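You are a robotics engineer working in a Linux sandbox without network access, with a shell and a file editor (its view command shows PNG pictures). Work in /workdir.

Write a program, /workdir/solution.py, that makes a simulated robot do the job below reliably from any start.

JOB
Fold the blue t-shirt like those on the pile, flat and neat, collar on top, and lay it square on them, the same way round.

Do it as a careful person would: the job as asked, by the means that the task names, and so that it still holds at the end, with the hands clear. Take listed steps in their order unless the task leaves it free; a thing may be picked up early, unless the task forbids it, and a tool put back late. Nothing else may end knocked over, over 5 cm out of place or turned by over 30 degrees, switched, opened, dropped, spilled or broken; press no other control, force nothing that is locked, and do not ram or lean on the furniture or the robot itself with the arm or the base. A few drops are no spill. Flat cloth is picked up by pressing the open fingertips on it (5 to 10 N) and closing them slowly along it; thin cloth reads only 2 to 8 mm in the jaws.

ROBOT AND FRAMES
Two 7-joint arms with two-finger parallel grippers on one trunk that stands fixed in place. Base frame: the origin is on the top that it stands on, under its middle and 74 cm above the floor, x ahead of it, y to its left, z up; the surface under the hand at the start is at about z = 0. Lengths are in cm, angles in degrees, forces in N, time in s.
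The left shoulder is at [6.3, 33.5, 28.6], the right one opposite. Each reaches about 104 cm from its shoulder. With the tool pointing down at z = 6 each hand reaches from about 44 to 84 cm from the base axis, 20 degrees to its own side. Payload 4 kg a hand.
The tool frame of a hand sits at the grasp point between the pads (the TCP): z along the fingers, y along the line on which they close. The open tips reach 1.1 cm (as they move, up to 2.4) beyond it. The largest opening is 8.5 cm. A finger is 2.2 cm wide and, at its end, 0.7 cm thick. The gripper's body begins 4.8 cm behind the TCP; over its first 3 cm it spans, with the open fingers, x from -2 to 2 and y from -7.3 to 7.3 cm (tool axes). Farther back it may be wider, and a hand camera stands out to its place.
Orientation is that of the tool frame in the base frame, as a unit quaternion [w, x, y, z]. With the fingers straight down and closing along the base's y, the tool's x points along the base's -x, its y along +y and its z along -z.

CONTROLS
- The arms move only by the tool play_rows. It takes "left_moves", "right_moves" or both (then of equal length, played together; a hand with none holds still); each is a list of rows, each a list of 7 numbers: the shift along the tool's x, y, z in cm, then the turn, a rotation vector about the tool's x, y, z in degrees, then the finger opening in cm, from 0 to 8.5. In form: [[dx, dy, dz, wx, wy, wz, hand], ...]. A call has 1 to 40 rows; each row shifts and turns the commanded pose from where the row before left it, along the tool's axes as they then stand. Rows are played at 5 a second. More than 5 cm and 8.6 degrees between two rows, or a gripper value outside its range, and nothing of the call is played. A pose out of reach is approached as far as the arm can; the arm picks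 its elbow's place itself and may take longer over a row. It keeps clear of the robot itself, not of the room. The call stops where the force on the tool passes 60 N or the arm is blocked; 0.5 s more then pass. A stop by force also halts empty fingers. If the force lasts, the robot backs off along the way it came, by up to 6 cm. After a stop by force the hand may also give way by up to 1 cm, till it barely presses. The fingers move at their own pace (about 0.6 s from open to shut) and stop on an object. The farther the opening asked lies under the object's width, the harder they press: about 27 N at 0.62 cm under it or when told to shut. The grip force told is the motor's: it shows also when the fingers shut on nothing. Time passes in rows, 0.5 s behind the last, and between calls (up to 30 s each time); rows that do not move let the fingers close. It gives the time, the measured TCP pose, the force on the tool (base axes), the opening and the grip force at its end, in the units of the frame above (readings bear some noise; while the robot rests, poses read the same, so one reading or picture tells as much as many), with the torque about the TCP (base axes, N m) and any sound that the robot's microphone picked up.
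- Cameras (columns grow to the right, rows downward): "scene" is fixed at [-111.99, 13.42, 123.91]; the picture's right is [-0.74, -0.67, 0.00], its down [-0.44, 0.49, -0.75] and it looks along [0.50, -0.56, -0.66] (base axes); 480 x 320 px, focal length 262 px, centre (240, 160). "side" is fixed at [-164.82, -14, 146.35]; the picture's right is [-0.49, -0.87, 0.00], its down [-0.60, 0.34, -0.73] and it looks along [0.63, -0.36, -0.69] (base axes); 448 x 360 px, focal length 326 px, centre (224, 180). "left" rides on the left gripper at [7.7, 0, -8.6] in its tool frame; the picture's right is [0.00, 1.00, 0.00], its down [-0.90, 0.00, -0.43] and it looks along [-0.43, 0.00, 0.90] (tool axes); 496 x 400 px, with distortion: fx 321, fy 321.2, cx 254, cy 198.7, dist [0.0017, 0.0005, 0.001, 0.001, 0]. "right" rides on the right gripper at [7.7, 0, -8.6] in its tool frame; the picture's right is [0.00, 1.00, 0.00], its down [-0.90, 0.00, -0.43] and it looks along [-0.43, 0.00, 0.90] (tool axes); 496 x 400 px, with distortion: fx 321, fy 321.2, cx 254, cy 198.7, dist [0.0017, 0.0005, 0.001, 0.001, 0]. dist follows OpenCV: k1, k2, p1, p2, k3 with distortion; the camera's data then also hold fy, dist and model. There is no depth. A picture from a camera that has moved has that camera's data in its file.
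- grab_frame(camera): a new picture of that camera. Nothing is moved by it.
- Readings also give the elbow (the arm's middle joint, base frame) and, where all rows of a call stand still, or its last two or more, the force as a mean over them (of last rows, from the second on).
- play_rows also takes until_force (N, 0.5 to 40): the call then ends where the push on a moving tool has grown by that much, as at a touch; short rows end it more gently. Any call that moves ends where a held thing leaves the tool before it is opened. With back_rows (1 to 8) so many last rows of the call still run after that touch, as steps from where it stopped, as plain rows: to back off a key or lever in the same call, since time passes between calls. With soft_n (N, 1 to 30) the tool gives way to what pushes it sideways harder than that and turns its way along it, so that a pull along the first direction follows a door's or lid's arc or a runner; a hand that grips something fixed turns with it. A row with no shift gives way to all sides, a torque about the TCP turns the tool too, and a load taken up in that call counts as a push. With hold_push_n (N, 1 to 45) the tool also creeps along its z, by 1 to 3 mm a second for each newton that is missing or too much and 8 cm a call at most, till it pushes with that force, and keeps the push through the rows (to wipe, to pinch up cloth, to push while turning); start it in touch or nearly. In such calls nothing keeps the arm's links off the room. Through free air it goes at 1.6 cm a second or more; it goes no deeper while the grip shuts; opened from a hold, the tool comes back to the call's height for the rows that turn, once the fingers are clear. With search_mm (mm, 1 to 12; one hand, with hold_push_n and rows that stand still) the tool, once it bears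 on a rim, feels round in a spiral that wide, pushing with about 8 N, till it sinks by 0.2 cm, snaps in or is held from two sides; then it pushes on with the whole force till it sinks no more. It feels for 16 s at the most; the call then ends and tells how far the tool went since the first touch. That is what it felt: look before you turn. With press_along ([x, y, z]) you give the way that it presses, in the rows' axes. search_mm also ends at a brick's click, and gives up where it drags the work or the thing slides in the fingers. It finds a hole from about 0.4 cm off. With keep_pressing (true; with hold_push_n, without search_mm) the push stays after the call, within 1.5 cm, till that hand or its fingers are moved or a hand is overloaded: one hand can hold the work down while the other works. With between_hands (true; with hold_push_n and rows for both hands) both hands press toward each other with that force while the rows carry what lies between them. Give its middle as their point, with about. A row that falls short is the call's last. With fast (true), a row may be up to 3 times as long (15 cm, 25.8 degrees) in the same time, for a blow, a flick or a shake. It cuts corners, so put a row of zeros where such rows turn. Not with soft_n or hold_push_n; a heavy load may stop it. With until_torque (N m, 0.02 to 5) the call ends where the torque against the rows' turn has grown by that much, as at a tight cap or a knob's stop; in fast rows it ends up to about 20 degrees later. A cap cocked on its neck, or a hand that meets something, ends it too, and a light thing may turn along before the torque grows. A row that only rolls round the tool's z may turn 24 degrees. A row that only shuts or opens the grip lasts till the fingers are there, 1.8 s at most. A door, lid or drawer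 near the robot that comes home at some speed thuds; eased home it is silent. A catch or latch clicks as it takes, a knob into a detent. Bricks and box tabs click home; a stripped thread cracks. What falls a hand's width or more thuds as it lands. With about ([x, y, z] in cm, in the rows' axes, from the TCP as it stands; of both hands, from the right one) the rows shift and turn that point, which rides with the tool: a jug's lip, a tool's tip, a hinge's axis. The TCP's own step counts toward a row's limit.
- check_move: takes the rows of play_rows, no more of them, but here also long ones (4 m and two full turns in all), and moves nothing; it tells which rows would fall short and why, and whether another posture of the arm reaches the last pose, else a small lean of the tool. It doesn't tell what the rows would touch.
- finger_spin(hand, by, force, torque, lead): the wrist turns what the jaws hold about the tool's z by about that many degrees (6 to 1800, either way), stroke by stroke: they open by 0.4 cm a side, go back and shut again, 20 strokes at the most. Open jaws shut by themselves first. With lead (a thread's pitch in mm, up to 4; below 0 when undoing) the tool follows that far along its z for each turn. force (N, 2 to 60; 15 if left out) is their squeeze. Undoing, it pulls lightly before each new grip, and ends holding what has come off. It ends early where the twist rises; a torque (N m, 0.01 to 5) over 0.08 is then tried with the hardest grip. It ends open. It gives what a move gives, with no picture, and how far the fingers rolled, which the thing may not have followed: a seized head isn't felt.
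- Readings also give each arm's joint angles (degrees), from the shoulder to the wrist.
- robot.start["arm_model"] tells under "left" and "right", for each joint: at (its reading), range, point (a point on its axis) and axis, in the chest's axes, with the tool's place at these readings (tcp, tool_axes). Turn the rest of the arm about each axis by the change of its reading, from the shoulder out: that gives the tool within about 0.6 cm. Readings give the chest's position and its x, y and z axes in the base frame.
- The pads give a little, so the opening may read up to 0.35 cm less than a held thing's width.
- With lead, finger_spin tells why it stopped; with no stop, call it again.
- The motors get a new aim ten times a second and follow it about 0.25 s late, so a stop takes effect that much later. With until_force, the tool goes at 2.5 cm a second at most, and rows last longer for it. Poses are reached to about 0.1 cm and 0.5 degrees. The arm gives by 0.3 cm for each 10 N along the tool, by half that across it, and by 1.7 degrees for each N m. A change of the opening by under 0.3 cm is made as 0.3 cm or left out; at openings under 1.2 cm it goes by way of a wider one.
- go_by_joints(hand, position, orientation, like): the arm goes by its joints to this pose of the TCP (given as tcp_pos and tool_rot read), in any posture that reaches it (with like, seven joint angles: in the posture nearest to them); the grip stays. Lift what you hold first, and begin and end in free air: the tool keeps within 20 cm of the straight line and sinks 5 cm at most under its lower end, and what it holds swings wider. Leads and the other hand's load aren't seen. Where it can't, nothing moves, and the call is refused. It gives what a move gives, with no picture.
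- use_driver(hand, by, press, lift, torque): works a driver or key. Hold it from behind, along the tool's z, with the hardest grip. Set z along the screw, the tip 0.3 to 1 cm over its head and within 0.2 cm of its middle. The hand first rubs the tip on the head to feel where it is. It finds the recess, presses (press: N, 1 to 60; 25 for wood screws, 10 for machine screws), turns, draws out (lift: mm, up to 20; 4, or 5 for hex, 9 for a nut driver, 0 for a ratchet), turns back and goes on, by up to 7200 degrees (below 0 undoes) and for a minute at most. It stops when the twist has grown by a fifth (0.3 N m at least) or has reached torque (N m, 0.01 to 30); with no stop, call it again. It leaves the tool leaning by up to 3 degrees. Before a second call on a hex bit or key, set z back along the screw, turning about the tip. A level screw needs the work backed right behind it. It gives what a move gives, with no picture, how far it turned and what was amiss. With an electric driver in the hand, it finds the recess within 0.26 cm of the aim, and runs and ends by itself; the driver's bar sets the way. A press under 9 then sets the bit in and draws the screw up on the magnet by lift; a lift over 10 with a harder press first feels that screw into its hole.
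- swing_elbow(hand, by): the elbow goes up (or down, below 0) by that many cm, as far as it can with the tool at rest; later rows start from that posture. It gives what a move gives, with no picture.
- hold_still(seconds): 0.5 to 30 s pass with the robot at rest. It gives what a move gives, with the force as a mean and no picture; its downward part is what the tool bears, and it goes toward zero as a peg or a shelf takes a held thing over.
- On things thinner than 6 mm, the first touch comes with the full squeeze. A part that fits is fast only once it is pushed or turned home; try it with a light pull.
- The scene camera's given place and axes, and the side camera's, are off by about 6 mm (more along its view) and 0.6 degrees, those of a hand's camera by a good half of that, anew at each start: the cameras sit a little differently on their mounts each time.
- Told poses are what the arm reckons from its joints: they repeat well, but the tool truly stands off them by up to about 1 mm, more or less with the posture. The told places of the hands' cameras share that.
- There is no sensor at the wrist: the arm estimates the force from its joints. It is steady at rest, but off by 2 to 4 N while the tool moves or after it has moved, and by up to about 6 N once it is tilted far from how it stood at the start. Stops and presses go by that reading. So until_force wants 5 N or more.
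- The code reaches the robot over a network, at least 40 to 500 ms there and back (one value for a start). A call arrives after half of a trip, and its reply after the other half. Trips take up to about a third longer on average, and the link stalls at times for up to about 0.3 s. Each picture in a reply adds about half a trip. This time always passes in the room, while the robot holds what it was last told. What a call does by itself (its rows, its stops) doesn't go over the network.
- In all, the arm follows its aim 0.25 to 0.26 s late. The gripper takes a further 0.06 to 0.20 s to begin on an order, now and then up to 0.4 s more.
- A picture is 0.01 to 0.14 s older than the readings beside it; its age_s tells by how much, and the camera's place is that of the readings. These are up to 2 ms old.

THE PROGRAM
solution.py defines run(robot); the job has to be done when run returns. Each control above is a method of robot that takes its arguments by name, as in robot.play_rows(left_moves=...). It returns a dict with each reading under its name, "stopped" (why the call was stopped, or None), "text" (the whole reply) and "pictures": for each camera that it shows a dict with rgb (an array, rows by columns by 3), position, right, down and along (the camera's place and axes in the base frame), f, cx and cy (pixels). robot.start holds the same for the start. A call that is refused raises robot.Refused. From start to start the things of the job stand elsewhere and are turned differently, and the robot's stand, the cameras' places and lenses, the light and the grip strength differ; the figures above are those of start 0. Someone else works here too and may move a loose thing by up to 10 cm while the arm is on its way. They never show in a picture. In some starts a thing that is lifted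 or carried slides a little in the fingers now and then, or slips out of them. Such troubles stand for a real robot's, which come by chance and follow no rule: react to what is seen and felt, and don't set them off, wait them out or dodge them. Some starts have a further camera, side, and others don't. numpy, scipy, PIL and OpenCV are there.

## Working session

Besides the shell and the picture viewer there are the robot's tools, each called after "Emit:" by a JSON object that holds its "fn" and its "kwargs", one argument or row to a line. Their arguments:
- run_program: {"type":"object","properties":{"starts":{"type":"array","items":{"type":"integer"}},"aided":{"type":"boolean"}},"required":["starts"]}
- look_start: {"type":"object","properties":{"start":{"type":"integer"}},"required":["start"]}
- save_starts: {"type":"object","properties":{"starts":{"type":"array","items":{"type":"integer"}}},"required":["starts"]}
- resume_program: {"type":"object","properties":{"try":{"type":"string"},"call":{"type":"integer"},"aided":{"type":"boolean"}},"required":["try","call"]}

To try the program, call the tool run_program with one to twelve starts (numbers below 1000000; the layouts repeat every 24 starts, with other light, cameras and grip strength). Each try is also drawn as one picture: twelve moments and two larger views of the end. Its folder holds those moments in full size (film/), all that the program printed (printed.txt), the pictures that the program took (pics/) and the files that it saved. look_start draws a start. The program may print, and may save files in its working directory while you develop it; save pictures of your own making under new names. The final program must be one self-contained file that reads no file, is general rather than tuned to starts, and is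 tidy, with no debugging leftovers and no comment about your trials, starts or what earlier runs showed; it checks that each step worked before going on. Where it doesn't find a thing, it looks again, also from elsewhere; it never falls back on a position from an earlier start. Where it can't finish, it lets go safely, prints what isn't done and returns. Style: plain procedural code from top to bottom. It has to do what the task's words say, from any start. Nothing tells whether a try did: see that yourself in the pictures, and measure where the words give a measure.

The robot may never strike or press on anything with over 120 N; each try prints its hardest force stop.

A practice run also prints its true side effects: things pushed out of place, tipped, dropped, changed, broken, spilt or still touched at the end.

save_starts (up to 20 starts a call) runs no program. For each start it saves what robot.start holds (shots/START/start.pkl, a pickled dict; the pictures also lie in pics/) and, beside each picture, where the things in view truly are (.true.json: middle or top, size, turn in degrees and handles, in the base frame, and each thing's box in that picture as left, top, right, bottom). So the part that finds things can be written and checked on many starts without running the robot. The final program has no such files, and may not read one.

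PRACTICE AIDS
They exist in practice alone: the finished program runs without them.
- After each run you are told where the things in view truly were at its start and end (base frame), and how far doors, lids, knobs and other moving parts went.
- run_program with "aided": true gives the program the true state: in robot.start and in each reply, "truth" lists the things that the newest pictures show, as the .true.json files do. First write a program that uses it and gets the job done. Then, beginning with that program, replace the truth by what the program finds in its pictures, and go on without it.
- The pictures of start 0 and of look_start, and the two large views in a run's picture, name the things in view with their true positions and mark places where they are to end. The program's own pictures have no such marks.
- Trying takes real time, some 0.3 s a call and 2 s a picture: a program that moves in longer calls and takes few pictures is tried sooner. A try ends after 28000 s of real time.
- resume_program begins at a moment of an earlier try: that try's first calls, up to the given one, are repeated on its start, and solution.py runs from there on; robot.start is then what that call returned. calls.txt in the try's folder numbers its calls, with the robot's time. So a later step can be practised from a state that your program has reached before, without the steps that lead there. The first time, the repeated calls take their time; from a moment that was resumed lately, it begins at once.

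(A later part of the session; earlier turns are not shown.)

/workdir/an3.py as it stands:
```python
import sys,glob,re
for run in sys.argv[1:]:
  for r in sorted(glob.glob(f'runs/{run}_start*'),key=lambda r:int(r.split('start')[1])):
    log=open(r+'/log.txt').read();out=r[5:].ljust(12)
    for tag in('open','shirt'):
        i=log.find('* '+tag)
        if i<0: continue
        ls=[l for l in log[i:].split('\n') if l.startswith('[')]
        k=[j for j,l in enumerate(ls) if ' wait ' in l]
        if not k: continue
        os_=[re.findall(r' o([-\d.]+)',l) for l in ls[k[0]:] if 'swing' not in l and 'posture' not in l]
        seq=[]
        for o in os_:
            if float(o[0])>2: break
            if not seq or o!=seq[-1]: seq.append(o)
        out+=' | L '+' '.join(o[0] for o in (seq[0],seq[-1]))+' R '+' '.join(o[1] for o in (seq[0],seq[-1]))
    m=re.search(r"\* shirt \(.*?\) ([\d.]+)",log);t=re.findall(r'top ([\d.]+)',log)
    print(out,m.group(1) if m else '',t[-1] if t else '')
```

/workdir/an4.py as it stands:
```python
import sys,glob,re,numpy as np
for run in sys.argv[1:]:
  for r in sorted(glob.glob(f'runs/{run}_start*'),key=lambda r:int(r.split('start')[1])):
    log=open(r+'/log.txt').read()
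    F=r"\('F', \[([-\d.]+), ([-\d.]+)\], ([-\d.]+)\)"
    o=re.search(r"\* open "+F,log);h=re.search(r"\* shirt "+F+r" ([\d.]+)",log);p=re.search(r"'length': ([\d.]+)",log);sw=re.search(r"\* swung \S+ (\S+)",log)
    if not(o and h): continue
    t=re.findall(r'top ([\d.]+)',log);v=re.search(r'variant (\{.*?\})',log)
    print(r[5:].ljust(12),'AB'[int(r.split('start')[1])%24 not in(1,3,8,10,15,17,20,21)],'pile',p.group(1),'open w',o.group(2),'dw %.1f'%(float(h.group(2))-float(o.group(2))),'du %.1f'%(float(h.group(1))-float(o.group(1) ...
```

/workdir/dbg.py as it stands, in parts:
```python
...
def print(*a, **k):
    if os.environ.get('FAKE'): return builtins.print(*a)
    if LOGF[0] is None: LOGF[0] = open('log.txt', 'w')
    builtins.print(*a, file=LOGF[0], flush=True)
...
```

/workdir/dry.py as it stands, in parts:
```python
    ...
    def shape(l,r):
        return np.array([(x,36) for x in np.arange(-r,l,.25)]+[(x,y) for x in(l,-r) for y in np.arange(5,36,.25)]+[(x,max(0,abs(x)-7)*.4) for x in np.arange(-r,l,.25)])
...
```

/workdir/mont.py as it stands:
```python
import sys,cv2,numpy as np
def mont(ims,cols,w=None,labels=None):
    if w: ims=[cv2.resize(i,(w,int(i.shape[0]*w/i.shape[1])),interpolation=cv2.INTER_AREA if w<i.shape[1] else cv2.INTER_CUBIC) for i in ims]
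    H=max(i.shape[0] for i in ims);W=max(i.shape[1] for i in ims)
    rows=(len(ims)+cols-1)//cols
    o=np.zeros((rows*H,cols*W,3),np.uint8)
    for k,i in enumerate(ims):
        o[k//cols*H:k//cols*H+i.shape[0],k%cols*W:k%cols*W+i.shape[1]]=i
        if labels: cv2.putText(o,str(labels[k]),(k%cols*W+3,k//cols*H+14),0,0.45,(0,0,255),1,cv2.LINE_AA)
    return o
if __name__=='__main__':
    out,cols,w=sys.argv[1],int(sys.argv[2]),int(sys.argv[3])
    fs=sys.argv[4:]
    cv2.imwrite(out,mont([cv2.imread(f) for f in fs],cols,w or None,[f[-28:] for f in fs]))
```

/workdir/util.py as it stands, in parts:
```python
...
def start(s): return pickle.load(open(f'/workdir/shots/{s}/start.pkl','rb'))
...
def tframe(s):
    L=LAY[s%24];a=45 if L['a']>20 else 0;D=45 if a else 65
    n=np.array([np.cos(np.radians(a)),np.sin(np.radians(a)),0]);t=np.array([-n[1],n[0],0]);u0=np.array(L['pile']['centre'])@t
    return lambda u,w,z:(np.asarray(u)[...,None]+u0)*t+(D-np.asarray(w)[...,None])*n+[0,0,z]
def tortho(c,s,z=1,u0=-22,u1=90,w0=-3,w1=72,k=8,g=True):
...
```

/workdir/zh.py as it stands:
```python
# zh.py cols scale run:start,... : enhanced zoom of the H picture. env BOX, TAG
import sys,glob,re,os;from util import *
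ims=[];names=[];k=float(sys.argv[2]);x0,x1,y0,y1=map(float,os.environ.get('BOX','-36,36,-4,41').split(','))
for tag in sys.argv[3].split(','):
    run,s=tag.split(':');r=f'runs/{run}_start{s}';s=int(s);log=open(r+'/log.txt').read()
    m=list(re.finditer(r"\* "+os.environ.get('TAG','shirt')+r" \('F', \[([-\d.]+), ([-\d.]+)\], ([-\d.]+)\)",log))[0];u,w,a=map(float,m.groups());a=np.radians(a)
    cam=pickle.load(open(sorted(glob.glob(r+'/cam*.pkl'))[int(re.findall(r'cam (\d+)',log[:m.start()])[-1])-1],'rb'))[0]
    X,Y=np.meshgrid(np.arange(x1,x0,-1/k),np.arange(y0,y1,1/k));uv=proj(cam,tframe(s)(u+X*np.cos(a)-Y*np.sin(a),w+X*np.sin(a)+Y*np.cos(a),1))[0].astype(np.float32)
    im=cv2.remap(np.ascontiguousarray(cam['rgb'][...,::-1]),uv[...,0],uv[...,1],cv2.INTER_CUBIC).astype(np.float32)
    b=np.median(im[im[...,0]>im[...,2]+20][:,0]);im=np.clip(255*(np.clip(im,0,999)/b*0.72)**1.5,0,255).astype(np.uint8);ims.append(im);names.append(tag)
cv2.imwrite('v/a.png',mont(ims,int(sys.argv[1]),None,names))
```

Emit:
{"fn": "run_program", "kwargs": {
  "starts": [61,62,63,64,65,66,67,68,69,70,71,72],
  "aided": true
}}

```text
start 61: the program ran to its end; ended at 225 s after 104 calls; force stops 0; side effects: none; picture: runs/040_start61/film.png
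truly, at the start (base frame, cm): blue t-shirt middle [33.7, -20.2, 3.3], its own corners (two of the hem, then the upper outer ends) [[38.4, -41.5, 0.2], [13.6, -14.1, 0.2], [37.1, -7.6, 0.1], [43.5, -18.2, 0.1]], the middle of its top edge [36.9, -18.2, 7.3], 25% lying open; folded blue t-shirt middle [57.5, -53.9, 2.9], turned -45.0 degrees; folded blue t-shirt middle [58.5, -52.5, 0.9], turned -48.0 degrees
truly, at the end (base frame, cm): blue t-shirt middle [55.7, -56.0, 5.0], its own corners (two of the hem, then the upper outer ends) [[60.6, -43.2, 4.4], [63.2, -49.6, 4.6], [56.2, -47.9, 4.0], [62.3, -51.1, 4.9]], the middle of its top edge [66.2, -46.4, 4.1], 28% lying open; folded blue t-shirt middle [56.8, -54.5, 2.9], turned -44.0 degrees; folded blue t-shirt middle [58.1, -53.2, 0.9], turned -46.0 degrees

start 62: the program ran to its end; ended at 237 s after 106 calls; force stops 0; side effects: none; picture: runs/040_start62/film.png
truly, at the start (base frame, cm): blue t-shirt middle [33.4, -23.3, 3.3], its own corners (two of the hem, then the upper outer ends) [[38.6, -44.4, 0.2], [13.1, -17.7, 0.2], [36.5, -10.6, 0.1], [43.1, -20.9, 0.1]], the middle of its top edge [36.5, -21.2, 7.3], 25% lying open; folded blue t-shirt middle [54.2, -57.0, 2.9], turned -46.0 degrees; folded blue t-shirt middle [55.2, -55.6, 0.9], turned -48.0 degrees
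truly, at the end (base frame, cm): blue t-shirt middle [52.4, -57.7, 5.0], its own corners (two of the hem, then the upper outer ends) [[55.2, -45.0, 4.5], [60.0, -50.3, 4.4], [52.7, -51.3, 4.3], [59.2, -55.1, 4.8]], the middle of its top edge [65.7, -44.5, 4.1], 29% lying open; folded blue t-shirt middle [53.5, -57.3, 2.9], turned -45.0 degrees; folded blue t-shirt middle [54.6, -55.8, 0.9], turned -46.0 degrees

start 63: the program ran to its end; ended at 255 s after 115 calls; force stops 0; side effects: none; picture: runs/040_start63/film.png
truly, at the start (base frame, cm): blue t-shirt middle [30.3, -16.8, 3.3], its own corners (two of the hem, then the upper outer ends) [[21.8, -36.8, 0.2], [17.6, -0.1, 0.2], [40.5, -8.6, 0.1], [39.5, -20.8, 0.1]], the middle of its top edge [34.1, -17.0, 7.3], 25% lying open; folded blue t-shirt middle [23.4, -59.0, 2.9], turned -88.0 degrees; folded blue t-shirt middle [25.0, -58.3, 0.9], turned -90.0 degrees
truly, at the end (base frame, cm): blue t-shirt middle [21.6, -56.8, 4.9], its own corners (two of the hem, then the upper outer ends) [[33.7, -52.5, 5.1], [32.9, -59.6, 4.4], [27.1, -51.3, 4.0], [26.5, -60.1, 5.3]], the middle of its top edge [40.7, -57.1, 4.1], 30% lying open; folded blue t-shirt middle [22.5, -57.5, 2.9], turned -88.0 degrees; folded blue t-shirt middle [23.9, -57.7, 0.9], turned -89.0 degrees

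start 64: the program ran to its end; ended at 247 s after 102 calls; force stops 0; side effects: none; picture: runs/040_start64/film.png
truly, at the start (base frame, cm): blue t-shirt middle [33.8, -20.1, 3.3], its own corners (two of the hem, then the upper outer ends) [[37.7, -41.5, 0.2], [14.0, -13.2, 0.2], [37.8, -7.6, 0.1], [43.7, -18.4, 0.1]], the middle of its top edge [37.1, -18.2, 7.3], 25% lying open; folded blue t-shirt middle [59.1, -51.7, 2.9], turned -47.0 degrees; folded blue t-shirt middle [60.2, -50.5, 0.9], turned -49.0 degrees; yellow lead middle [75.0, -78.6, 0.2]
truly, at the end (base frame, cm): blue t-shirt middle [57.0, -53.0, 4.9], its own corners (two of the hem, then the upper outer ends) [[63.8, -41.4, 4.1], [66.0, -47.1, 4.7], [58.0, -46.9, 4.0], [64.7, -52.0, 4.9]], the middle of its top edge [71.9, -40.6, 4.1], 30% lying open; folded blue t-shirt middle [58.1, -52.2, 2.9], turned -46.0 degrees; folded blue t-shirt middle [59.6, -50.9, 0.9], turned -48.0 degrees

start 65: the program ran to its end; ended at 239 s after 117 calls; force stops 0; side effects: none; picture: runs/040_start65/film.png
truly, at the start (base frame, cm): blue t-shirt middle [26.2, -13.7, 3.3], its own corners (two of the hem, then the upper outer ends) [[17.3, -33.6, 0.2], [13.6, 3.1, 0.2], [36.4, -5.6, 0.1], [35.3, -17.9, 0.1]], the middle of its top edge [29.9, -14.0, 7.3], 25% lying open; folded blue t-shirt middle [18.3, -58.6, 2.9], turned -89.0 degrees; folded blue t-shirt middle [20.0, -58.2, 0.9], turned -92.0 degrees
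truly, at the end (base frame, cm): blue t-shirt middle [16.5, -58.0, 5.0], its own corners (two of the hem, then the upper outer ends) [[29.4, -52.5, 4.7], [28.3, -60.5, 4.3], [22.0, -52.3, 4.0], [22.2, -61.7, 4.9]], the middle of its top edge [34.5, -58.2, 4.2], 28% lying open; folded blue t-shirt middle [17.8, -57.6, 2.9], turned -89.0 degrees; folded blue t-shirt middle [19.2, -56.8, 0.9], turned -89.0 degrees

start 66: the program ran to its end; ended at 223 s after 103 calls; force stops 0; side effects: none; picture: runs/040_start66/film.png
truly, at the start (base frame, cm): blue t-shirt middle [33.8, -20.2, 3.3], its own corners (two of the hem, then the upper outer ends) [[39.6, -41.2, 0.2], [13.4, -15.1, 0.2], [36.6, -7.5, 0.1], [43.5, -17.6, 0.1]], the middle of its top edge [36.9, -18.1, 7.3], 25% lying open; folded blue t-shirt middle [54.4, -56.6, 2.9], turned -45.0 degrees; folded blue t-shirt middle [55.3, -55.1, 0.9], turned -48.0 degrees
truly, at the end (base frame, cm): blue t-shirt middle [51.8, -57.0, 5.0], its own corners (two of the hem, then the upper outer ends) [[57.9, -46.5, 4.5], [61.7, -51.4, 4.3], [52.1, -50.7, 4.0], [58.5, -53.6, 4.6]], the middle of its top edge [66.3, -44.1, 4.1], 29% lying open; folded blue t-shirt middle [53.4, -56.6, 2.9], turned -46.0 degrees; folded blue t-shirt middle [54.5, -55.1, 0.9], turned -46.0 degrees

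start 67: the program ran to its end; ended at 233 s after 104 calls; force stops 0; side effects: none; picture: runs/040_start67/film.png
truly, at the start (base frame, cm): blue t-shirt middle [31.8, -23.2, 3.3], its own corners (two of the hem, then the upper outer ends) [[37.6, -44.2, 0.2], [11.5, -18.0, 0.2], [34.7, -10.5, 0.1], [41.6, -20.6, 0.1]], the middle of its top edge [34.9, -21.1, 7.3], 25% lying open; folded blue t-shirt middle [56.0, -54.7, 2.9], turned -45.0 degrees; folded blue t-shirt middle [56.9, -53.3, 0.9], turned -48.0 degrees
truly, at the end (base frame, cm): blue t-shirt middle [54.4, -55.5, 5.0], its own corners (two of the hem, then the upper outer ends) [[56.8, -41.3, 4.8], [59.8, -48.2, 4.7], [53.4, -48.3, 4.0], [57.4, -52.8, 5.0]], the middle of its top edge [67.6, -41.8, 4.1], 29% lying open; folded blue t-shirt middle [54.8, -55.1, 2.9], turned -43.0 degrees; folded blue t-shirt middle [55.9, -53.7, 0.9], turned -45.0 degrees

start 68: the program ran to its end; ended at 261 s after 117 calls; force stops 0; side effects: none; picture: runs/040_start68/film.png
truly, at the start (base frame, cm): blue t-shirt middle [31.1, -18.5, 3.3], its own corners (two of the hem, then the upper outer ends) [[20.0, -37.2, 0.2], [20.6, -0.3, 0.2], [42.2, -11.7, 0.1], [39.7, -23.7, 0.1]], the middle of its top edge [34.8, -19.2, 7.3], 25% lying open; folded blue t-shirt middle [17.3, -59.6, 2.9], turned -89.0 degrees; folded blue t-shirt middle [19.0, -59.1, 0.9], turned -91.0 degrees
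truly, at the end (base frame, cm): blue t-shirt middle [15.7, -59.6, 5.0], its own corners (two of the hem, then the upper outer ends) [[28.1, -55.9, 4.4], [25.8, -62.2, 4.5], [20.4, -54.2, 4.0], [22.5, -64.1, 5.0]], the middle of its top edge [32.3, -59.6, 4.1], 29% lying open; folded blue t-shirt middle [16.8, -58.9, 2.9], turned -89.0 degrees; folded blue t-shirt middle [18.2, -58.7, 0.9], turned -90.0 degrees

start 69: the program ran to its end; ended at 249 s after 120 calls; force stops 0; side effects: none; picture: runs/040_start69/film.png
truly, at the start (base frame, cm): blue t-shirt middle [30.2, -16.4, 3.3], its own corners (two of the hem, then the upper outer ends) [[21.0, -36.1, 0.2], [17.9, 0.7, 0.2], [40.6, -8.6, 0.1], [39.2, -20.8, 0.1]], the middle of its top edge [33.9, -16.8, 7.3], 25% lying open; folded blue t-shirt middle [16.7, -58.9, 2.9], turned -89.0 degrees; folded blue t-shirt middle [18.4, -58.4, 0.9], turned -91.0 degrees
truly, at the end (base frame, cm): blue t-shirt middle [15.1, -59.0, 5.0], its own corners (two of the hem, then the upper outer ends) [[26.8, -54.6, 4.9], [25.6, -61.2, 4.5], [19.9, -53.3, 4.0], [22.7, -62.1, 5.0]], the middle of its top edge [34.5, -58.1, 4.1], 30% lying open; folded blue t-shirt middle [16.3, -58.3, 2.9], turned -88.0 degrees; folded blue t-shirt middle [17.7, -57.9, 0.9], turned -89.0 degrees

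start 70: the program ran to its end; ended at 179 s after 71 calls; force stops 0; side effects: uniform was pushed out of place; picture: runs/040_start70/film.png
truly, at the start (base frame, cm): blue t-shirt middle [33.7, -20.2, 3.3], its own corners (two of the hem, then the upper outer ends) [[39.1, -41.3, 0.2], [13.4, -14.8, 0.2], [36.7, -7.5, 0.1], [43.4, -17.8, 0.1]], the middle of its top edge [36.8, -18.1, 7.3], 25% lying open; folded blue t-shirt middle [53.4, -58.2, 2.9], turned -44.0 degrees; folded blue t-shirt middle [54.3, -56.6, 0.9], turned -46.0 degrees
truly, at the end (base frame, cm): blue t-shirt middle [43.2, -51.8, 5.1], its own corners (two of the hem, then the upper outer ends) [[46.8, -36.6, 4.1], [48.4, -44.1, 5.3], [44.0, -44.2, 4.6], [47.6, -50.5, 5.7]], the middle of its top edge [55.7, -37.5, 4.1], 30% lying open; folded blue t-shirt middle [44.2, -50.5, 2.9], turned -41.0 degrees; folded blue t-shirt middle [45.5, -49.5, 0.9], turned -43.0 degrees
EXC Trouble('stopped in row 3 (right hand): the arm was blocked (hand on the other arm); the commanded pose is now the measured one')

start 71: the program ran to its end; ended at 243 s after 110 calls; force stops 0; side effects: none; picture: runs/040_start71/film.png
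truly, at the start (base frame, cm): blue t-shirt middle [33.5, -22.7, 3.3], its own corners (two of the hem, then the upper outer ends) [[36.6, -44.2, 0.2], [13.9, -15.2, 0.2], [37.8, -10.4, 0.1], [43.4, -21.4, 0.1]], the middle of its top edge [36.8, -21.0, 7.3], 25% lying open; folded blue t-shirt middle [53.4, -58.2, 2.9], turned -43.0 degrees; folded blue t-shirt middle [54.2, -56.6, 0.9], turned -45.0 degrees
truly, at the end (base frame, cm): blue t-shirt middle [52.2, -59.9, 5.0], its own corners (two of the hem, then the upper outer ends) [[56.3, -45.9, 4.8], [60.0, -52.8, 4.7], [52.6, -53.3, 4.0], [58.2, -57.0, 4.9]], the middle of its top edge [65.1, -45.7, 4.1], 30% lying open; folded blue t-shirt middle [52.9, -58.9, 2.9], turned -42.0 degrees; folded blue t-shirt middle [53.6, -57.3, 0.9], turned -44.0 degrees

start 72: the program ran to its end; ended at 226 s after 107 calls; force stops 0; side effects: none; picture: runs/040_start72/film.png
truly, at the start (base frame, cm): blue t-shirt middle [32.8, -20.2, 3.3], its own corners (two of the hem, then the upper outer ends) [[40.0, -40.8, 0.2], [12.1, -16.6, 0.2], [34.7, -7.3, 0.1], [42.3, -17.0, 0.1]], the middle of its top edge [35.7, -17.9, 7.3], 25% lying open; folded blue t-shirt middle [53.4, -58.2, 2.9], turned -44.0 degrees; folded blue t-shirt middle [54.3, -56.6, 0.9], turned -46.0 degrees
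truly, at the end (base frame, cm): blue t-shirt middle [52.2, -60.6, 5.0], its own corners (two of the hem, then the upper outer ends) [[56.6, -47.5, 5.4], [60.9, -53.1, 4.2], [51.3, -53.5, 4.0], [58.0, -59.6, 5.0]], the middle of its top edge [64.3, -47.3, 4.1], 29% lying open; folded blue t-shirt middle [52.9, -59.1, 2.9], turned -43.0 degrees; folded blue t-shirt middle [53.7, -57.4, 0.9], turned -44.0 degrees
```

```bash
cd /workdir && python3 an3.py 040; for s in 61 62 63 64 65 66 67 68 69 70 71 72; do echo -n "$s: "; grep -E "own|patted" runs/040_start$s/log.txt | grep -o -E "top [0-9.]*|patted" | tail -n +4 | tr '\n' ' '| sed 's/top //g;s/patted/|/g'; grep -h "\* stack" runs/040_start$s/log.txt; done; echo; tail -32 runs/040_start70/log.txt | cut -c1-250; I=1 python3 zm.py 040 4 10 61,62,63,64,65,66,67,68,69,71,72
```

```text
040_start61  | L 0.39 0.45 R 0.39 0.39 | L 0.59 0.56 R 0.67 0.59 36.9 7.3
040_start62  | L 0.4 0.36 R 0.4 0.4 | L 0.72 0.59 R 0.72 0.68 35.67 7.6
040_start63  | L 0.44 0.48 R 0.33 0.35 | L 0.64 0.55 R 0.68 0.53 36.31 7.2
040_start64  | L 0.32 0.32 R 0.4 0.4 | L 0.65 0.49 R 0.76 0.68 36.09 7.5
040_start65  | L 0.32 0.32 R 0.4 0.4 | L 0.59 0.43 R 0.72 0.65 35.36 7.5
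040_start66  | L 0.39 0.39 R 0.39 0.39 | L 0.84 0.73 R 0.59 0.59 36.65 7.8
040_start67  | L 0.45 0.45 R 0.76 0.73 | L 0.73 0.48 R 0.84 0.73 36.33 7.3
040_start68  | L 0.7 0.35 R 0.51 0.47 | L 0.66 0.47 R 0.86 0.7 36.44 7.7
040_start69  | L 0.38 0.38 R 0.45 0.38 | L 0.8 0.66 R 0.63 0.59 36.52 8.3
040_start70  | L 0.4 0.33 R 0.4 0.4 | L 0.64 0.53 R 0.64 0.48 36.22 8.4
040_start71  | L 0.43 0.36 R 0.65 0.65 | L 0.76 0.65 R 0.76 0.65 35.84 7.9
040_start72  | L 0.4 0.48 R 0.4 0.36 | L 0.68 0.55 R 0.72 0.65 35.7 8.3
61: 10.4 8.1 | 7.6 | 7.3 | 7.3 7.3    * stack [-0.8, 16.5] -2.61 [1.1, 1.2]
62: 9.4 8.2 8.1 | 8.1 | 7.6 | 7.6    * stack [-0.0, 16.5] -0.04 [1.3, 1.6]
63: 8.6 8.1 | 7.2 | | 7.2    * stack [0.3, 16.1] -0.02 [1.9, 1.2]
64: 8.6 7.8 7.8 | 7.5 | | 7.5    * stack [-0.2, 16.6] -3.37 [0.8, 1.4]
65: 9.4 7.9 8.0 | 7.9 | 7.5 | 7.5    * stack [-0.9, 16.9] -3.15 [0.6, 0.9]
66: 9.3 8.5 8.3 | 8.4 | 7.8 | 7.8    * stack [0.6, 16.7] -1.55 [1.8, 1.4]
67: 7.8 7.5 7.5 | 7.3 | | 7.3    * stack [-1.1, 16.0] -1.69 [0.7, 1.9]
68: 9.8 8.3 7.9 | 8.0 | 7.6 | 7.7    * stack [-0.5, 16.0] -2.84 [1.2, 1.1]
69: 9.4 8.8 8.4 | 8.4 | 8.3 | 8.3    * stack [-0.5, 16.2] -2.92 [1.2, 1.4]
70: 8.4 71: 10.4 8.3 8.1 | 8.2 | 7.8 | 7.9    * stack [-0.5, 16.6] -1.88 [1.0, 1.6]
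72: 9.9 8.6 8.4 | 8.6 | 8.3 | 8.3 8.3    * stack [-1.3, 16.7] -1.53 [1.3, 0.7]

      J [79, 61, 7, 40, 28, 69, -139] dE1 c19 [-45, 51, -3, 59, 3, 94, 2] dE1 c19 rerr58 w50
[1256s t=169.5] play  l:[29.6, 43.1, 16.2] [34, -4, 233] F[-27, 33, -9] o2.55 r:[22.5, 43.1, 11.0] [-2, 5, 139] F[28, -33, 7] o4.0 right hand out of reach, approached as far as the arm can: row 27 (row 27: the arm would meet the other arm; short by 2
      J [82, 58, 7, 48, 30, 65, -142] dE1 c69 [-35, 29, -30, 116, 14, 43, -43] dE8 c69 rerr49 w52
[1257s t=170.4] swing right  l:[29.6, 43.1, 16.3] [35, -4, 233] F[-26, 32, -9] o2.55 r:[22.5, 43.1, 11.0] [-3, 5, 139] F[27, -33, 7] o4.0 right hand out of reach, approached as far as the arm can: row 1
      J [82, 58, 7, 48, 30, 65, -142] dE1 c69 [-36, 29, -30, 116, 14, 43, -43] dE8 c69
[1258s t=171.3] play  l:[29.6, 43.1, 16.3] [34, -4, 233] F[-26, 32, -9] o2.55 r:[22.5, 43.0, 11.0] [-3, 5, 139] F[27, -32, 7] o4.0 right hand out of reach, approached as far as the arm can: row 1 (row 1: the arm would meet the other arm; short by 3.4
      J [81, 58, 7, 48, 30, 65, -142] dE1 c69 [-36, 29, -30, 116, 14, 43, -43] dE8 c69 rerr35 w57
[1259s t=172.3] swing right  l:[29.5, 43.1, 16.3] [34, -4, 233] F[-26, 32, -9] o2.55 r:[22.5, 43.0, 11.0] [-3, 5, 139] F[27, -33, 7] o4.0 right hand out of reach, approached as far as the arm can: row 1
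      J [81, 58, 7, 48, 29, 65, -142] dE1 c69 [-36, 29, -30, 116, 14, 43, -43] dE8 c69
[1260s t=173.6] play stopped in row 3 (right hand): the arm was blocked (hand on the other arm); the commanded pose is now the measured one l:[31.1, 48.4, 16.2] [30, -9, 233] F[2, 2, -2] o2.99 r:[23.0, 48.7, 11.6] [-2, 1, 140] F[0, 1, -1] o4.0
      J [84, 58, 8, 48, 24, 63, -143] dE1 c93 [-38, 23, -27, 123, 16, 39, -39] dE6 c87 rerr33 w64
Traceback (most recent call last):
  File "solution.py", line 1392, in run
    fold_onto_pile()
    ~~~~~~~~~~~~~~^^
  File "solution.py", line 1371, in fold_onto_pile
    pat_down(V.pats, 4.0)
    ~~~~~~~~^^^^^^^^^^^^^
  File "solution.py", line 1284, in pat_down
    travel({"right": [moved(low, [0, 0, z]) for low in lows for z in (6, 1.5, 0, 0.1, 6)]}, None, 7.0)
    ~~~~~~^^^^^^^^^^^^^^^^^^^^^^^^^^^^^^^^^^^^^^^^^^^^^^^^^^^^^^^^^^^^^^^^^^^^^^^^^^^^^^^^^^^^^^^^^^^^
  File "solution.py", line 662, in travel
    play({hand: poses[:count] for hand, poses in steps.items()}, grips)
    ~~~~^^^^^^^^^^^^^^^^^^^^^^^^^^^^^^^^^^^^^^^^^^^^^^^^^^^^^^^^^^^^^^^
  File "solution.py", line 651, in play
    raise (Slipped if "left the tool" in reply["stopped"] else Trouble)(reply["stopped"])
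<run_path>.Trouble: stopped in row 3 (right hand): the arm was blocked (hand on the other arm); the commanded pose is now the measured one

The job is not done: stopped in row 3 (right hand): the arm was blocked (hand on the other arm); the commanded pose is now the measured one
[1265s t=178.5] play  l:[32.4, 49.1, 17.6] [30, -9, 233] F[1, 1, -2] o2.99 r:[22.7, 48.5, 13.6] [-1, 0, 140] F[2, 1, 2] o2.99 left hand out of reach, approached as far as the arm can: row 7 (row 7: the arm would meet the other arm; short by 0.7 cm an
      J [67, 64, -50, 47, 75, 82, -159] dE12 c112 [-44, 22, -34, 121, 17, 42, -40] dE7 c102 lerr57 w38 rerr16 w63
Things could not be put back: a place is out of the arms' reach
```

View /workdir/v/a.png

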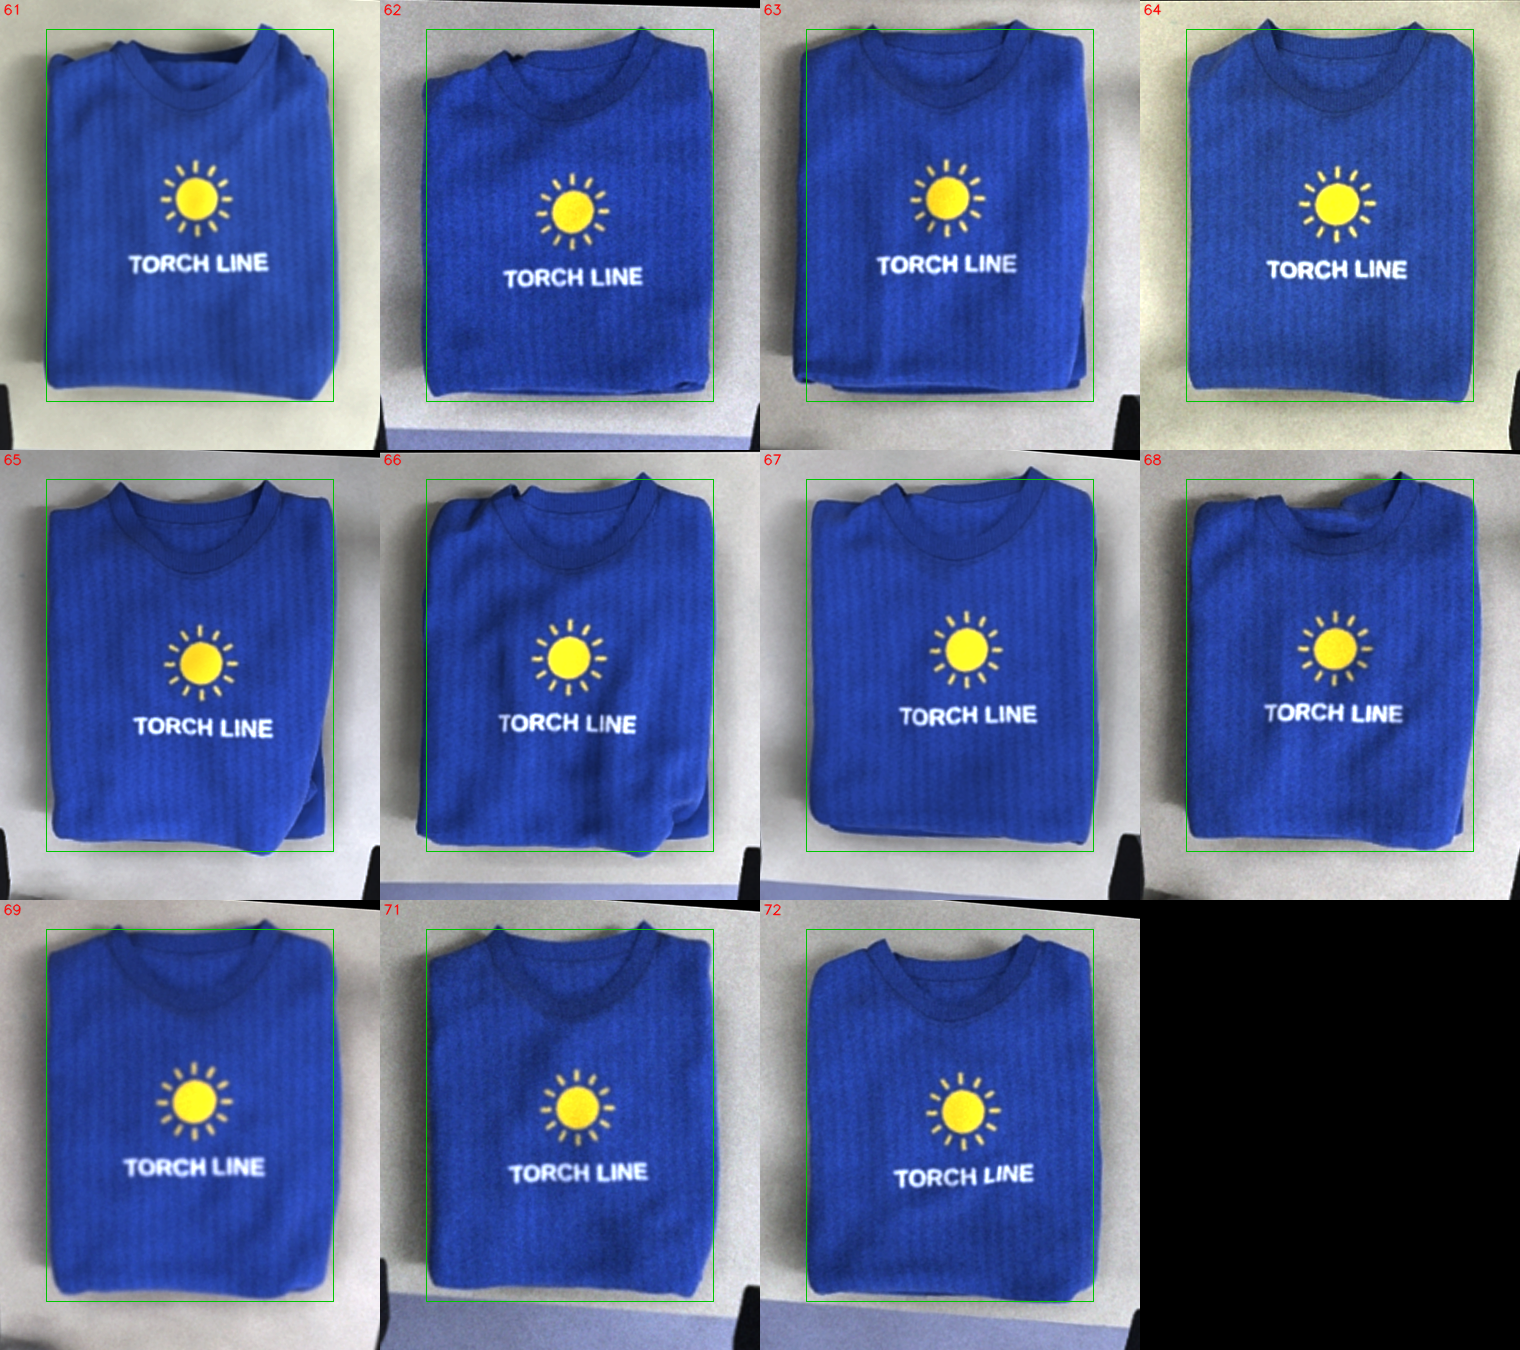

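```bash
cd /workdir && I=0 python3 zm.py 040 6 6 61,62,63,64,65,66,67,68,69,71,72; cp v/a.png v/b.png; python3 zh.py 4 4 040:62,040:65,040:66,040:72; python3 - <<'E'
import cv2,numpy as np
a=cv2.imread('v/a.png');b=cv2.imread('v/b.png');w=max(a.shape[1],b.shape[1]);p=lambda i:np.pad(i,((0,0),(0,w-i.shape[1]),(0,0)))
cv2.imwrite('v/a.png',np.vstack([p(b),p(a)]))
E
python3 an4.py 040 | cut -c1-150
```

```text
040_start61  B pile 35.2 open w 4.6 dw 0.4 du 1.0 H 36.9 sum 2.1 sw 4.94 top 7.3 {'row': 11, 'span': 21, 'mid': -1.2}
040_start62  B pile 35.39 open w 4.1 dw 1.9 du -0.3 H 35.67 sum 2.2 sw 4.25 top 7.6 {'row': 11, 'mid': -1.2, 'slide': 0}
040_start63  A pile 35.25 open w 3.6 dw 1.7 du 0.0 H 36.31 sum 2.8 sw 0 top 7.2 {'row': 11}
040_start64  B pile 35.46 open w 4.4 dw 1.5 du -0.2 H 36.09 sum 2.1 sw 5.77 top 7.5 {'row': 11, 'span': 21, 'slide': 0}
040_start65  A pile 35.17 open w 3.0 dw 1.5 du -0.6 H 35.36 sum 1.7 sw 0 top 7.5 {'span': 21, 'mid': -1.2}
040_start66  B pile 35.48 open w 5.7 dw 1.3 du 0.9 H 36.65 sum 2.5 sw 6.09 top 7.8 {'row': 11}
040_start67  B pile 35.1 open w 4.7 dw 1.7 du 1.4 H 36.33 sum 2.9 sw 4.83 top 7.3 {'span': 21, 'mid': -1.2}
040_start68  A pile 35.39 open w 5.3 dw 1.8 du 0.7 H 36.44 sum 2.9 sw 0 top 7.7 {'row': 11, 'span': 21}
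040_start69  A pile 35.5 open w 4.9 dw 1.4 du -0.9 H 36.52 sum 2.4 sw 0 top 8.3 {'mid': -1.2}
040_start70  B pile 35.39 open w 2.7 dw 1.7 du -0.2 H 36.22 sum 2.5 sw 6.5 top 8.4 {'span': 21, 'slide': 0}
040_start71  B pile 34.89 open w 4.3 dw 1.6 du -1.4 H 35.84 sum 2.6 sw 5.08 top 7.9 {'mid': -1.2, 'slide': 0}
040_start72  B pile 35.61 open w 3.2 dw 1.3 du -0.4 H 35.7 sum 1.4 sw 6.5 top 8.3 {'slide': 0}
```

View /workdir/v/a.png

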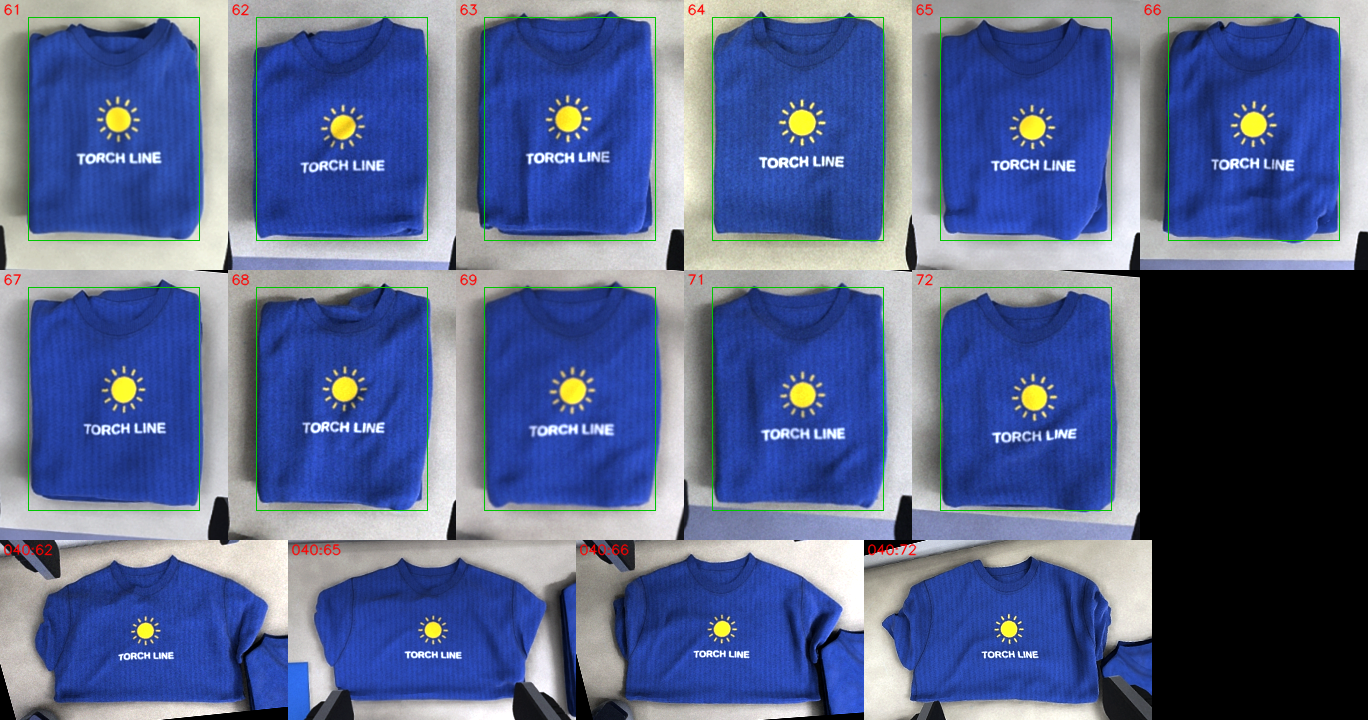

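Emit:
{"fn": "look_start", "kwargs": {
  "start": 7
}}

```text
t: 0.0
left_tcp_pos: [54.28, -0.61, 31.12]
left_tool_rot: [-0.001, 0.001, 1.0, 0.0]
left_ft_force: [0.0, 0.0, 0.0]
left_ft_torque: [0.0, 0.0, 0.0]
left_opening: 8.53
left_grip_force: 0.1
left_joint angles: [27.9, 42.0, -18.2, 45.8, 12.0, 93.6, 139.2]
left_elbow: [31.01, 20.41, 60.0]
right_tcp_pos: [35.74, -51.51, 34.14]
right_tool_rot: [0.0, 0.0, 1.0, 0.0]
right_ft_force: [0.0, 0.0, 0.0]
right_ft_torque: [0.0, 0.0, 0.0]
right_opening: 8.53
right_grip_force: 0.1
right_joint angles: [-10.6, 5.3, 24.1, 95.0, -2.2, 80.2, -145.0]
right_elbow: [10.0, -34.3, 70.5]
chest position: [0.01, 0.01, 28.56]
chest axes: [[1.0, 0.0, 0.0], [0.0, 1.0, 0.0], [0.0, 0.0, 1.0]]
pictures: runs/041_start7/pics/000_scene.png, runs/041_start7/pics/000_right.png, runs/041_start7/pics/000_left.png, runs/041_start7/pics/000_side.png
```

```bash
cd /workdir && cat dry.py fake.py | cut -c1-260; ls shots/7 shots/7/pics
```

```text
# kinematic dry run with perception replaced by the truth: dry.py [-v] N...
import os,sys;os.environ['FAKE']='1'
import numpy as np,solution as S,fake,time
from util import *
V='-v' in sys.argv
if not V:
    S.log=lambda tag:None;S.predict=lambda *a:None;S.log_plan=lambda *a:None;S.print=lambda *a,**k:print(*a) if 'Traceback' in str(a[0]) else None
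    S.show=lambda tag,*a:print('*',tag,np.round(a[0]),end=' ') if tag in('centre','shift','wait','swung') else None
S.keep=lambda c:None
for n in [int(a) for a in sys.argv[1:] if a!='-v']:
    print('\n=====',n,'AB'[int(LAY[n%24]['a']>20)]);S.TB.clear();S.state.clear();f=fake.Fake(n);t0=time.time()
    tr=f.start['truth'];sh=[t for t in tr if t['name']=='blue t-shirt'][0];P=LAY[n%24]['pile'];c=np.array(P['centre'][:2]);d=-S.direction(P['yaw']+90)
    A,B=[np.array(q[:2]) for q in sh['own_corners'][:2]]
    S.find_prints=lambda v:[((c+1.5*d,d),np.ones(1))]
    S.pile_in=lambda *a:{'frame':(c-17.4*d,d),'sun':c+1.5*d,'width':27.2,'length':35.1}
    e=S.unit(B-A);m=-S.left_of(e)
    K=[{'tip':A,'back':e,'ahead':m,'flaw':.3},{'tip':B,'back':-e,'ahead':m,'flaw':.3}]
    S.corners_in=lambda *a:K
    S.unfolded_cloth=lambda v:[np.linalg.norm(v['xy']-sh['centre'][:2],axis=-1)<10]
    def shape(l,r):
        return np.array([(x,36) for x in np.arange(-r,l,.25)]+[(x,y) for x in(l,-r) for y in np.arange(5,36,.25)]+[(x,max(0,abs(x)-7)*.4) for x in np.arange(-r,l,.25)])
    def pf(near,z,folded=True):
        S.overview(near,z,56)
        return (near,-S.state['wall'][0] if z<1 else S.state['pile']['frame'][1]),shape(23.3,23.3)-[0,18]
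    S.see_print=pf;os.environ['START']=f'start{n}'
    pr=f.play_rows
    def play(**k):
        if 'until_force' in k:
            k.pop('until_force')
            for h in k: k[h]=k[h][:16]
        return pr(**k)
    f.play_rows=play
    S.run(f);print('\n sim t',round(f.t),'postures',f.np,'cpu',round(time.time()-t0))
# kinematic stand-in for the robot: pseudo-inverse arms; reports limits, wall and arm-arm nearness
import sys,json,numpy as np,importlib
from util import *
from scipy.spatial.transform import Rotation as R
from scipy.spatial.distance import cdist
import solution as S
H=('left','right')
class Fake:
    class Refused(Exception): pass
    def __init__(s,n):
        s.start=start(n);tr=[]
        for c in ('scene','side','left','right'):
            try: tr+=json.load(open(f'shots/{n}/pics/000_{c}.true.json'))['things']
            except Exception: pass
        s.start['truth']=tr;s.r=dict(s.start);s.t=0;s.n=0;s.np=0
    def pts(s,h,r):
        P,tcp,ax,_=S.linkage(h,np.array([r[h+'_joint angles']]));P=P[0];tcp=tcp[0];ax=ax[0]
        return np.vstack([np.linspace(P[1]*[1,1,0],P[1],4),np.linspace(P[1],P[3],8),np.linspace(P[3],P[5],6),np.linspace(P[5],tcp-7*ax[:,2],5),tcp+ax@S.CAMERA_IN_TOOL]),tcp,ax
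    def play_rows(s,fast=False,**k):
        r=dict(s.r);n=max(len(k.get(h+'_moves') or []) for h in H);assert n<=40;s.n+=1;bad={}
        def flag(key,v):
            if v>.3: bad[key]=max(bad.get(key,0),round(float(v),1))
        for i in range(n):
            for h in H:
                rows=k.get(h+'_moves')
                if not rows: continue
                x=rows[i];m=3 if fast else 1
                p=np.array(r[h+'_tcp_pos'],float);q=R.from_quat(np.roll(r[h+'_tool_rot'],-1))
                assert np.linalg.norm(x[:3])<=5*m and np.linalg.norm(x[3:6])<=8.6*m and 0<=x[6]<=8.5,x
                p=p+q.apply(x[:3]);q=q*R.from_rotvec(x[3:6],degrees=True)
                r[h+'_tcp_pos']=p.tolist();r[h+'_tool_rot']=np.roll(q.as_quat(),1).tolist();r[h+'_opening']=max(.36,x[6])
                pose=S.pose_of(p,q,0);a=np.array([r[h+'_joint angles']],float)
                for _ in range(2): a=S.follow(h,a,pose)
                r[h+'_joint angles']=a[0].tolist();P,tcp,ax=s.pts(h,r);r[h+'_elbow']=P[11].tolist()
                lo,hi=np.transpose(s.start['arm_model'][h]['range'])
                for jn,v in enumerate(np.maximum(lo-a[0],a[0]-hi)): flag(f'{h[0]}q{jn+1}',v)
                flag(h[0]+'miss',np.linalg.norm(tcp-p)-.5)
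                if S.state.get('wall'): flag(h[0]+'wall',9-S.from_wall(P[:-1]).min());flag(h[0]+'cam',5-S.from_wall(P[-1]))
                flag(h[0]+'mast',8-np.linalg.norm(P[:,:2],axis=1).min())
            flag('arms',12-cdist(s.pts('left',r)[0][:-1],s.pts('right',r)[0][:-1]).min())
        if bad:
            import traceback;st=[f.name for f in traceback.extract_stack() if f.filename.endswith('solution.py')]
            print('\n   !!','>'.join(x for x in st[2:] if x not in('travel','play')),bad,end=' ')
        s.t+=n*.2+.7;r['t']=round(s.t,1);s.r=r;return r
    def go_by_joints(s,hand,like,**k):
        s.r=dict(s.r);s.r[hand+'_joint angles']=like;s.r[hand+'_elbow']=s.pts(hand,s.r)[0][11].tolist();s.t+=4;s.np+=1;return s.r
    def swing_elbow(s,hand,by):
        c=S.postures(hand)[:19];like=c[S.linkage(hand,c)[0][:,3,2].argmax()].tolist();s.np-=1;return s.go_by_joints(hand,like)
    def hold_still(s,seconds): s.t+=seconds;return s.r
    def grab_frame(s,camera):
        if camera not in s.start['pictures']: raise s.Refused()
        return {'pictures':s.start['pictures']}
shots/7:
pics
start.pkl

shots/7/pics:
000_left.json
000_left.png
000_left.true.json
000_right.json
000_right.png
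000_right.true.json
000_scene.json
000_scene.png
000_scene.true.json
000_side.json
000_side.png
000_side.true.json
```

```bash
cd /workdir && python3 - <<'E'
from util import *
import json
st=start(7);ims=[]
for c in ('scene','side'):
    ims.append(tortho(st['pictures'][c],7,0,-60,110,-5,80,4))
ims.append(cv2.resize(st['pictures']['scene']['rgb'][...,::-1],(680,453)))
cv2.imwrite('v/a.png',mont(ims,2))
T=tframe(7);o=T(0,0,0);eu=T(1,0,0)-o;ew=T(0,1,0)-o;uw=lambda p:[round(float((np.r_[p[:2],0]-o)@e),1) for e in(eu,ew)]
seen=set()
for c in('scene','side','left','right'):
  for t in json.load(open(f'shots/7/pics/000_{c}.true.json'))['things']:
    k=t['name']+str(t['centre'])
    if k in seen: continue
    seen.add(k);print(t['name'],uw(t['centre']),t.get('size'),[uw(q) for q in t.get('own_corners',[])])
print(uw([0,0]),uw([6,33]),uw([6,-33]))
E
```

```text
blue t-shirt [41.1, 38.2] None [[20.8, 46.1], [57.3, 51.6], [49.6, 28.4], [37.4, 28.9]]
folded blue t-shirt [0.0, 49.7] [28.6, 37.2, 2.0] []
folded blue t-shirt [0.4, 48.0] [28.6, 37.2, 2.0] []
yellow lead [-30.1, 47.6] None []
[58.5, 45.0] [77.6, 17.4] [30.9, 64.1]
```

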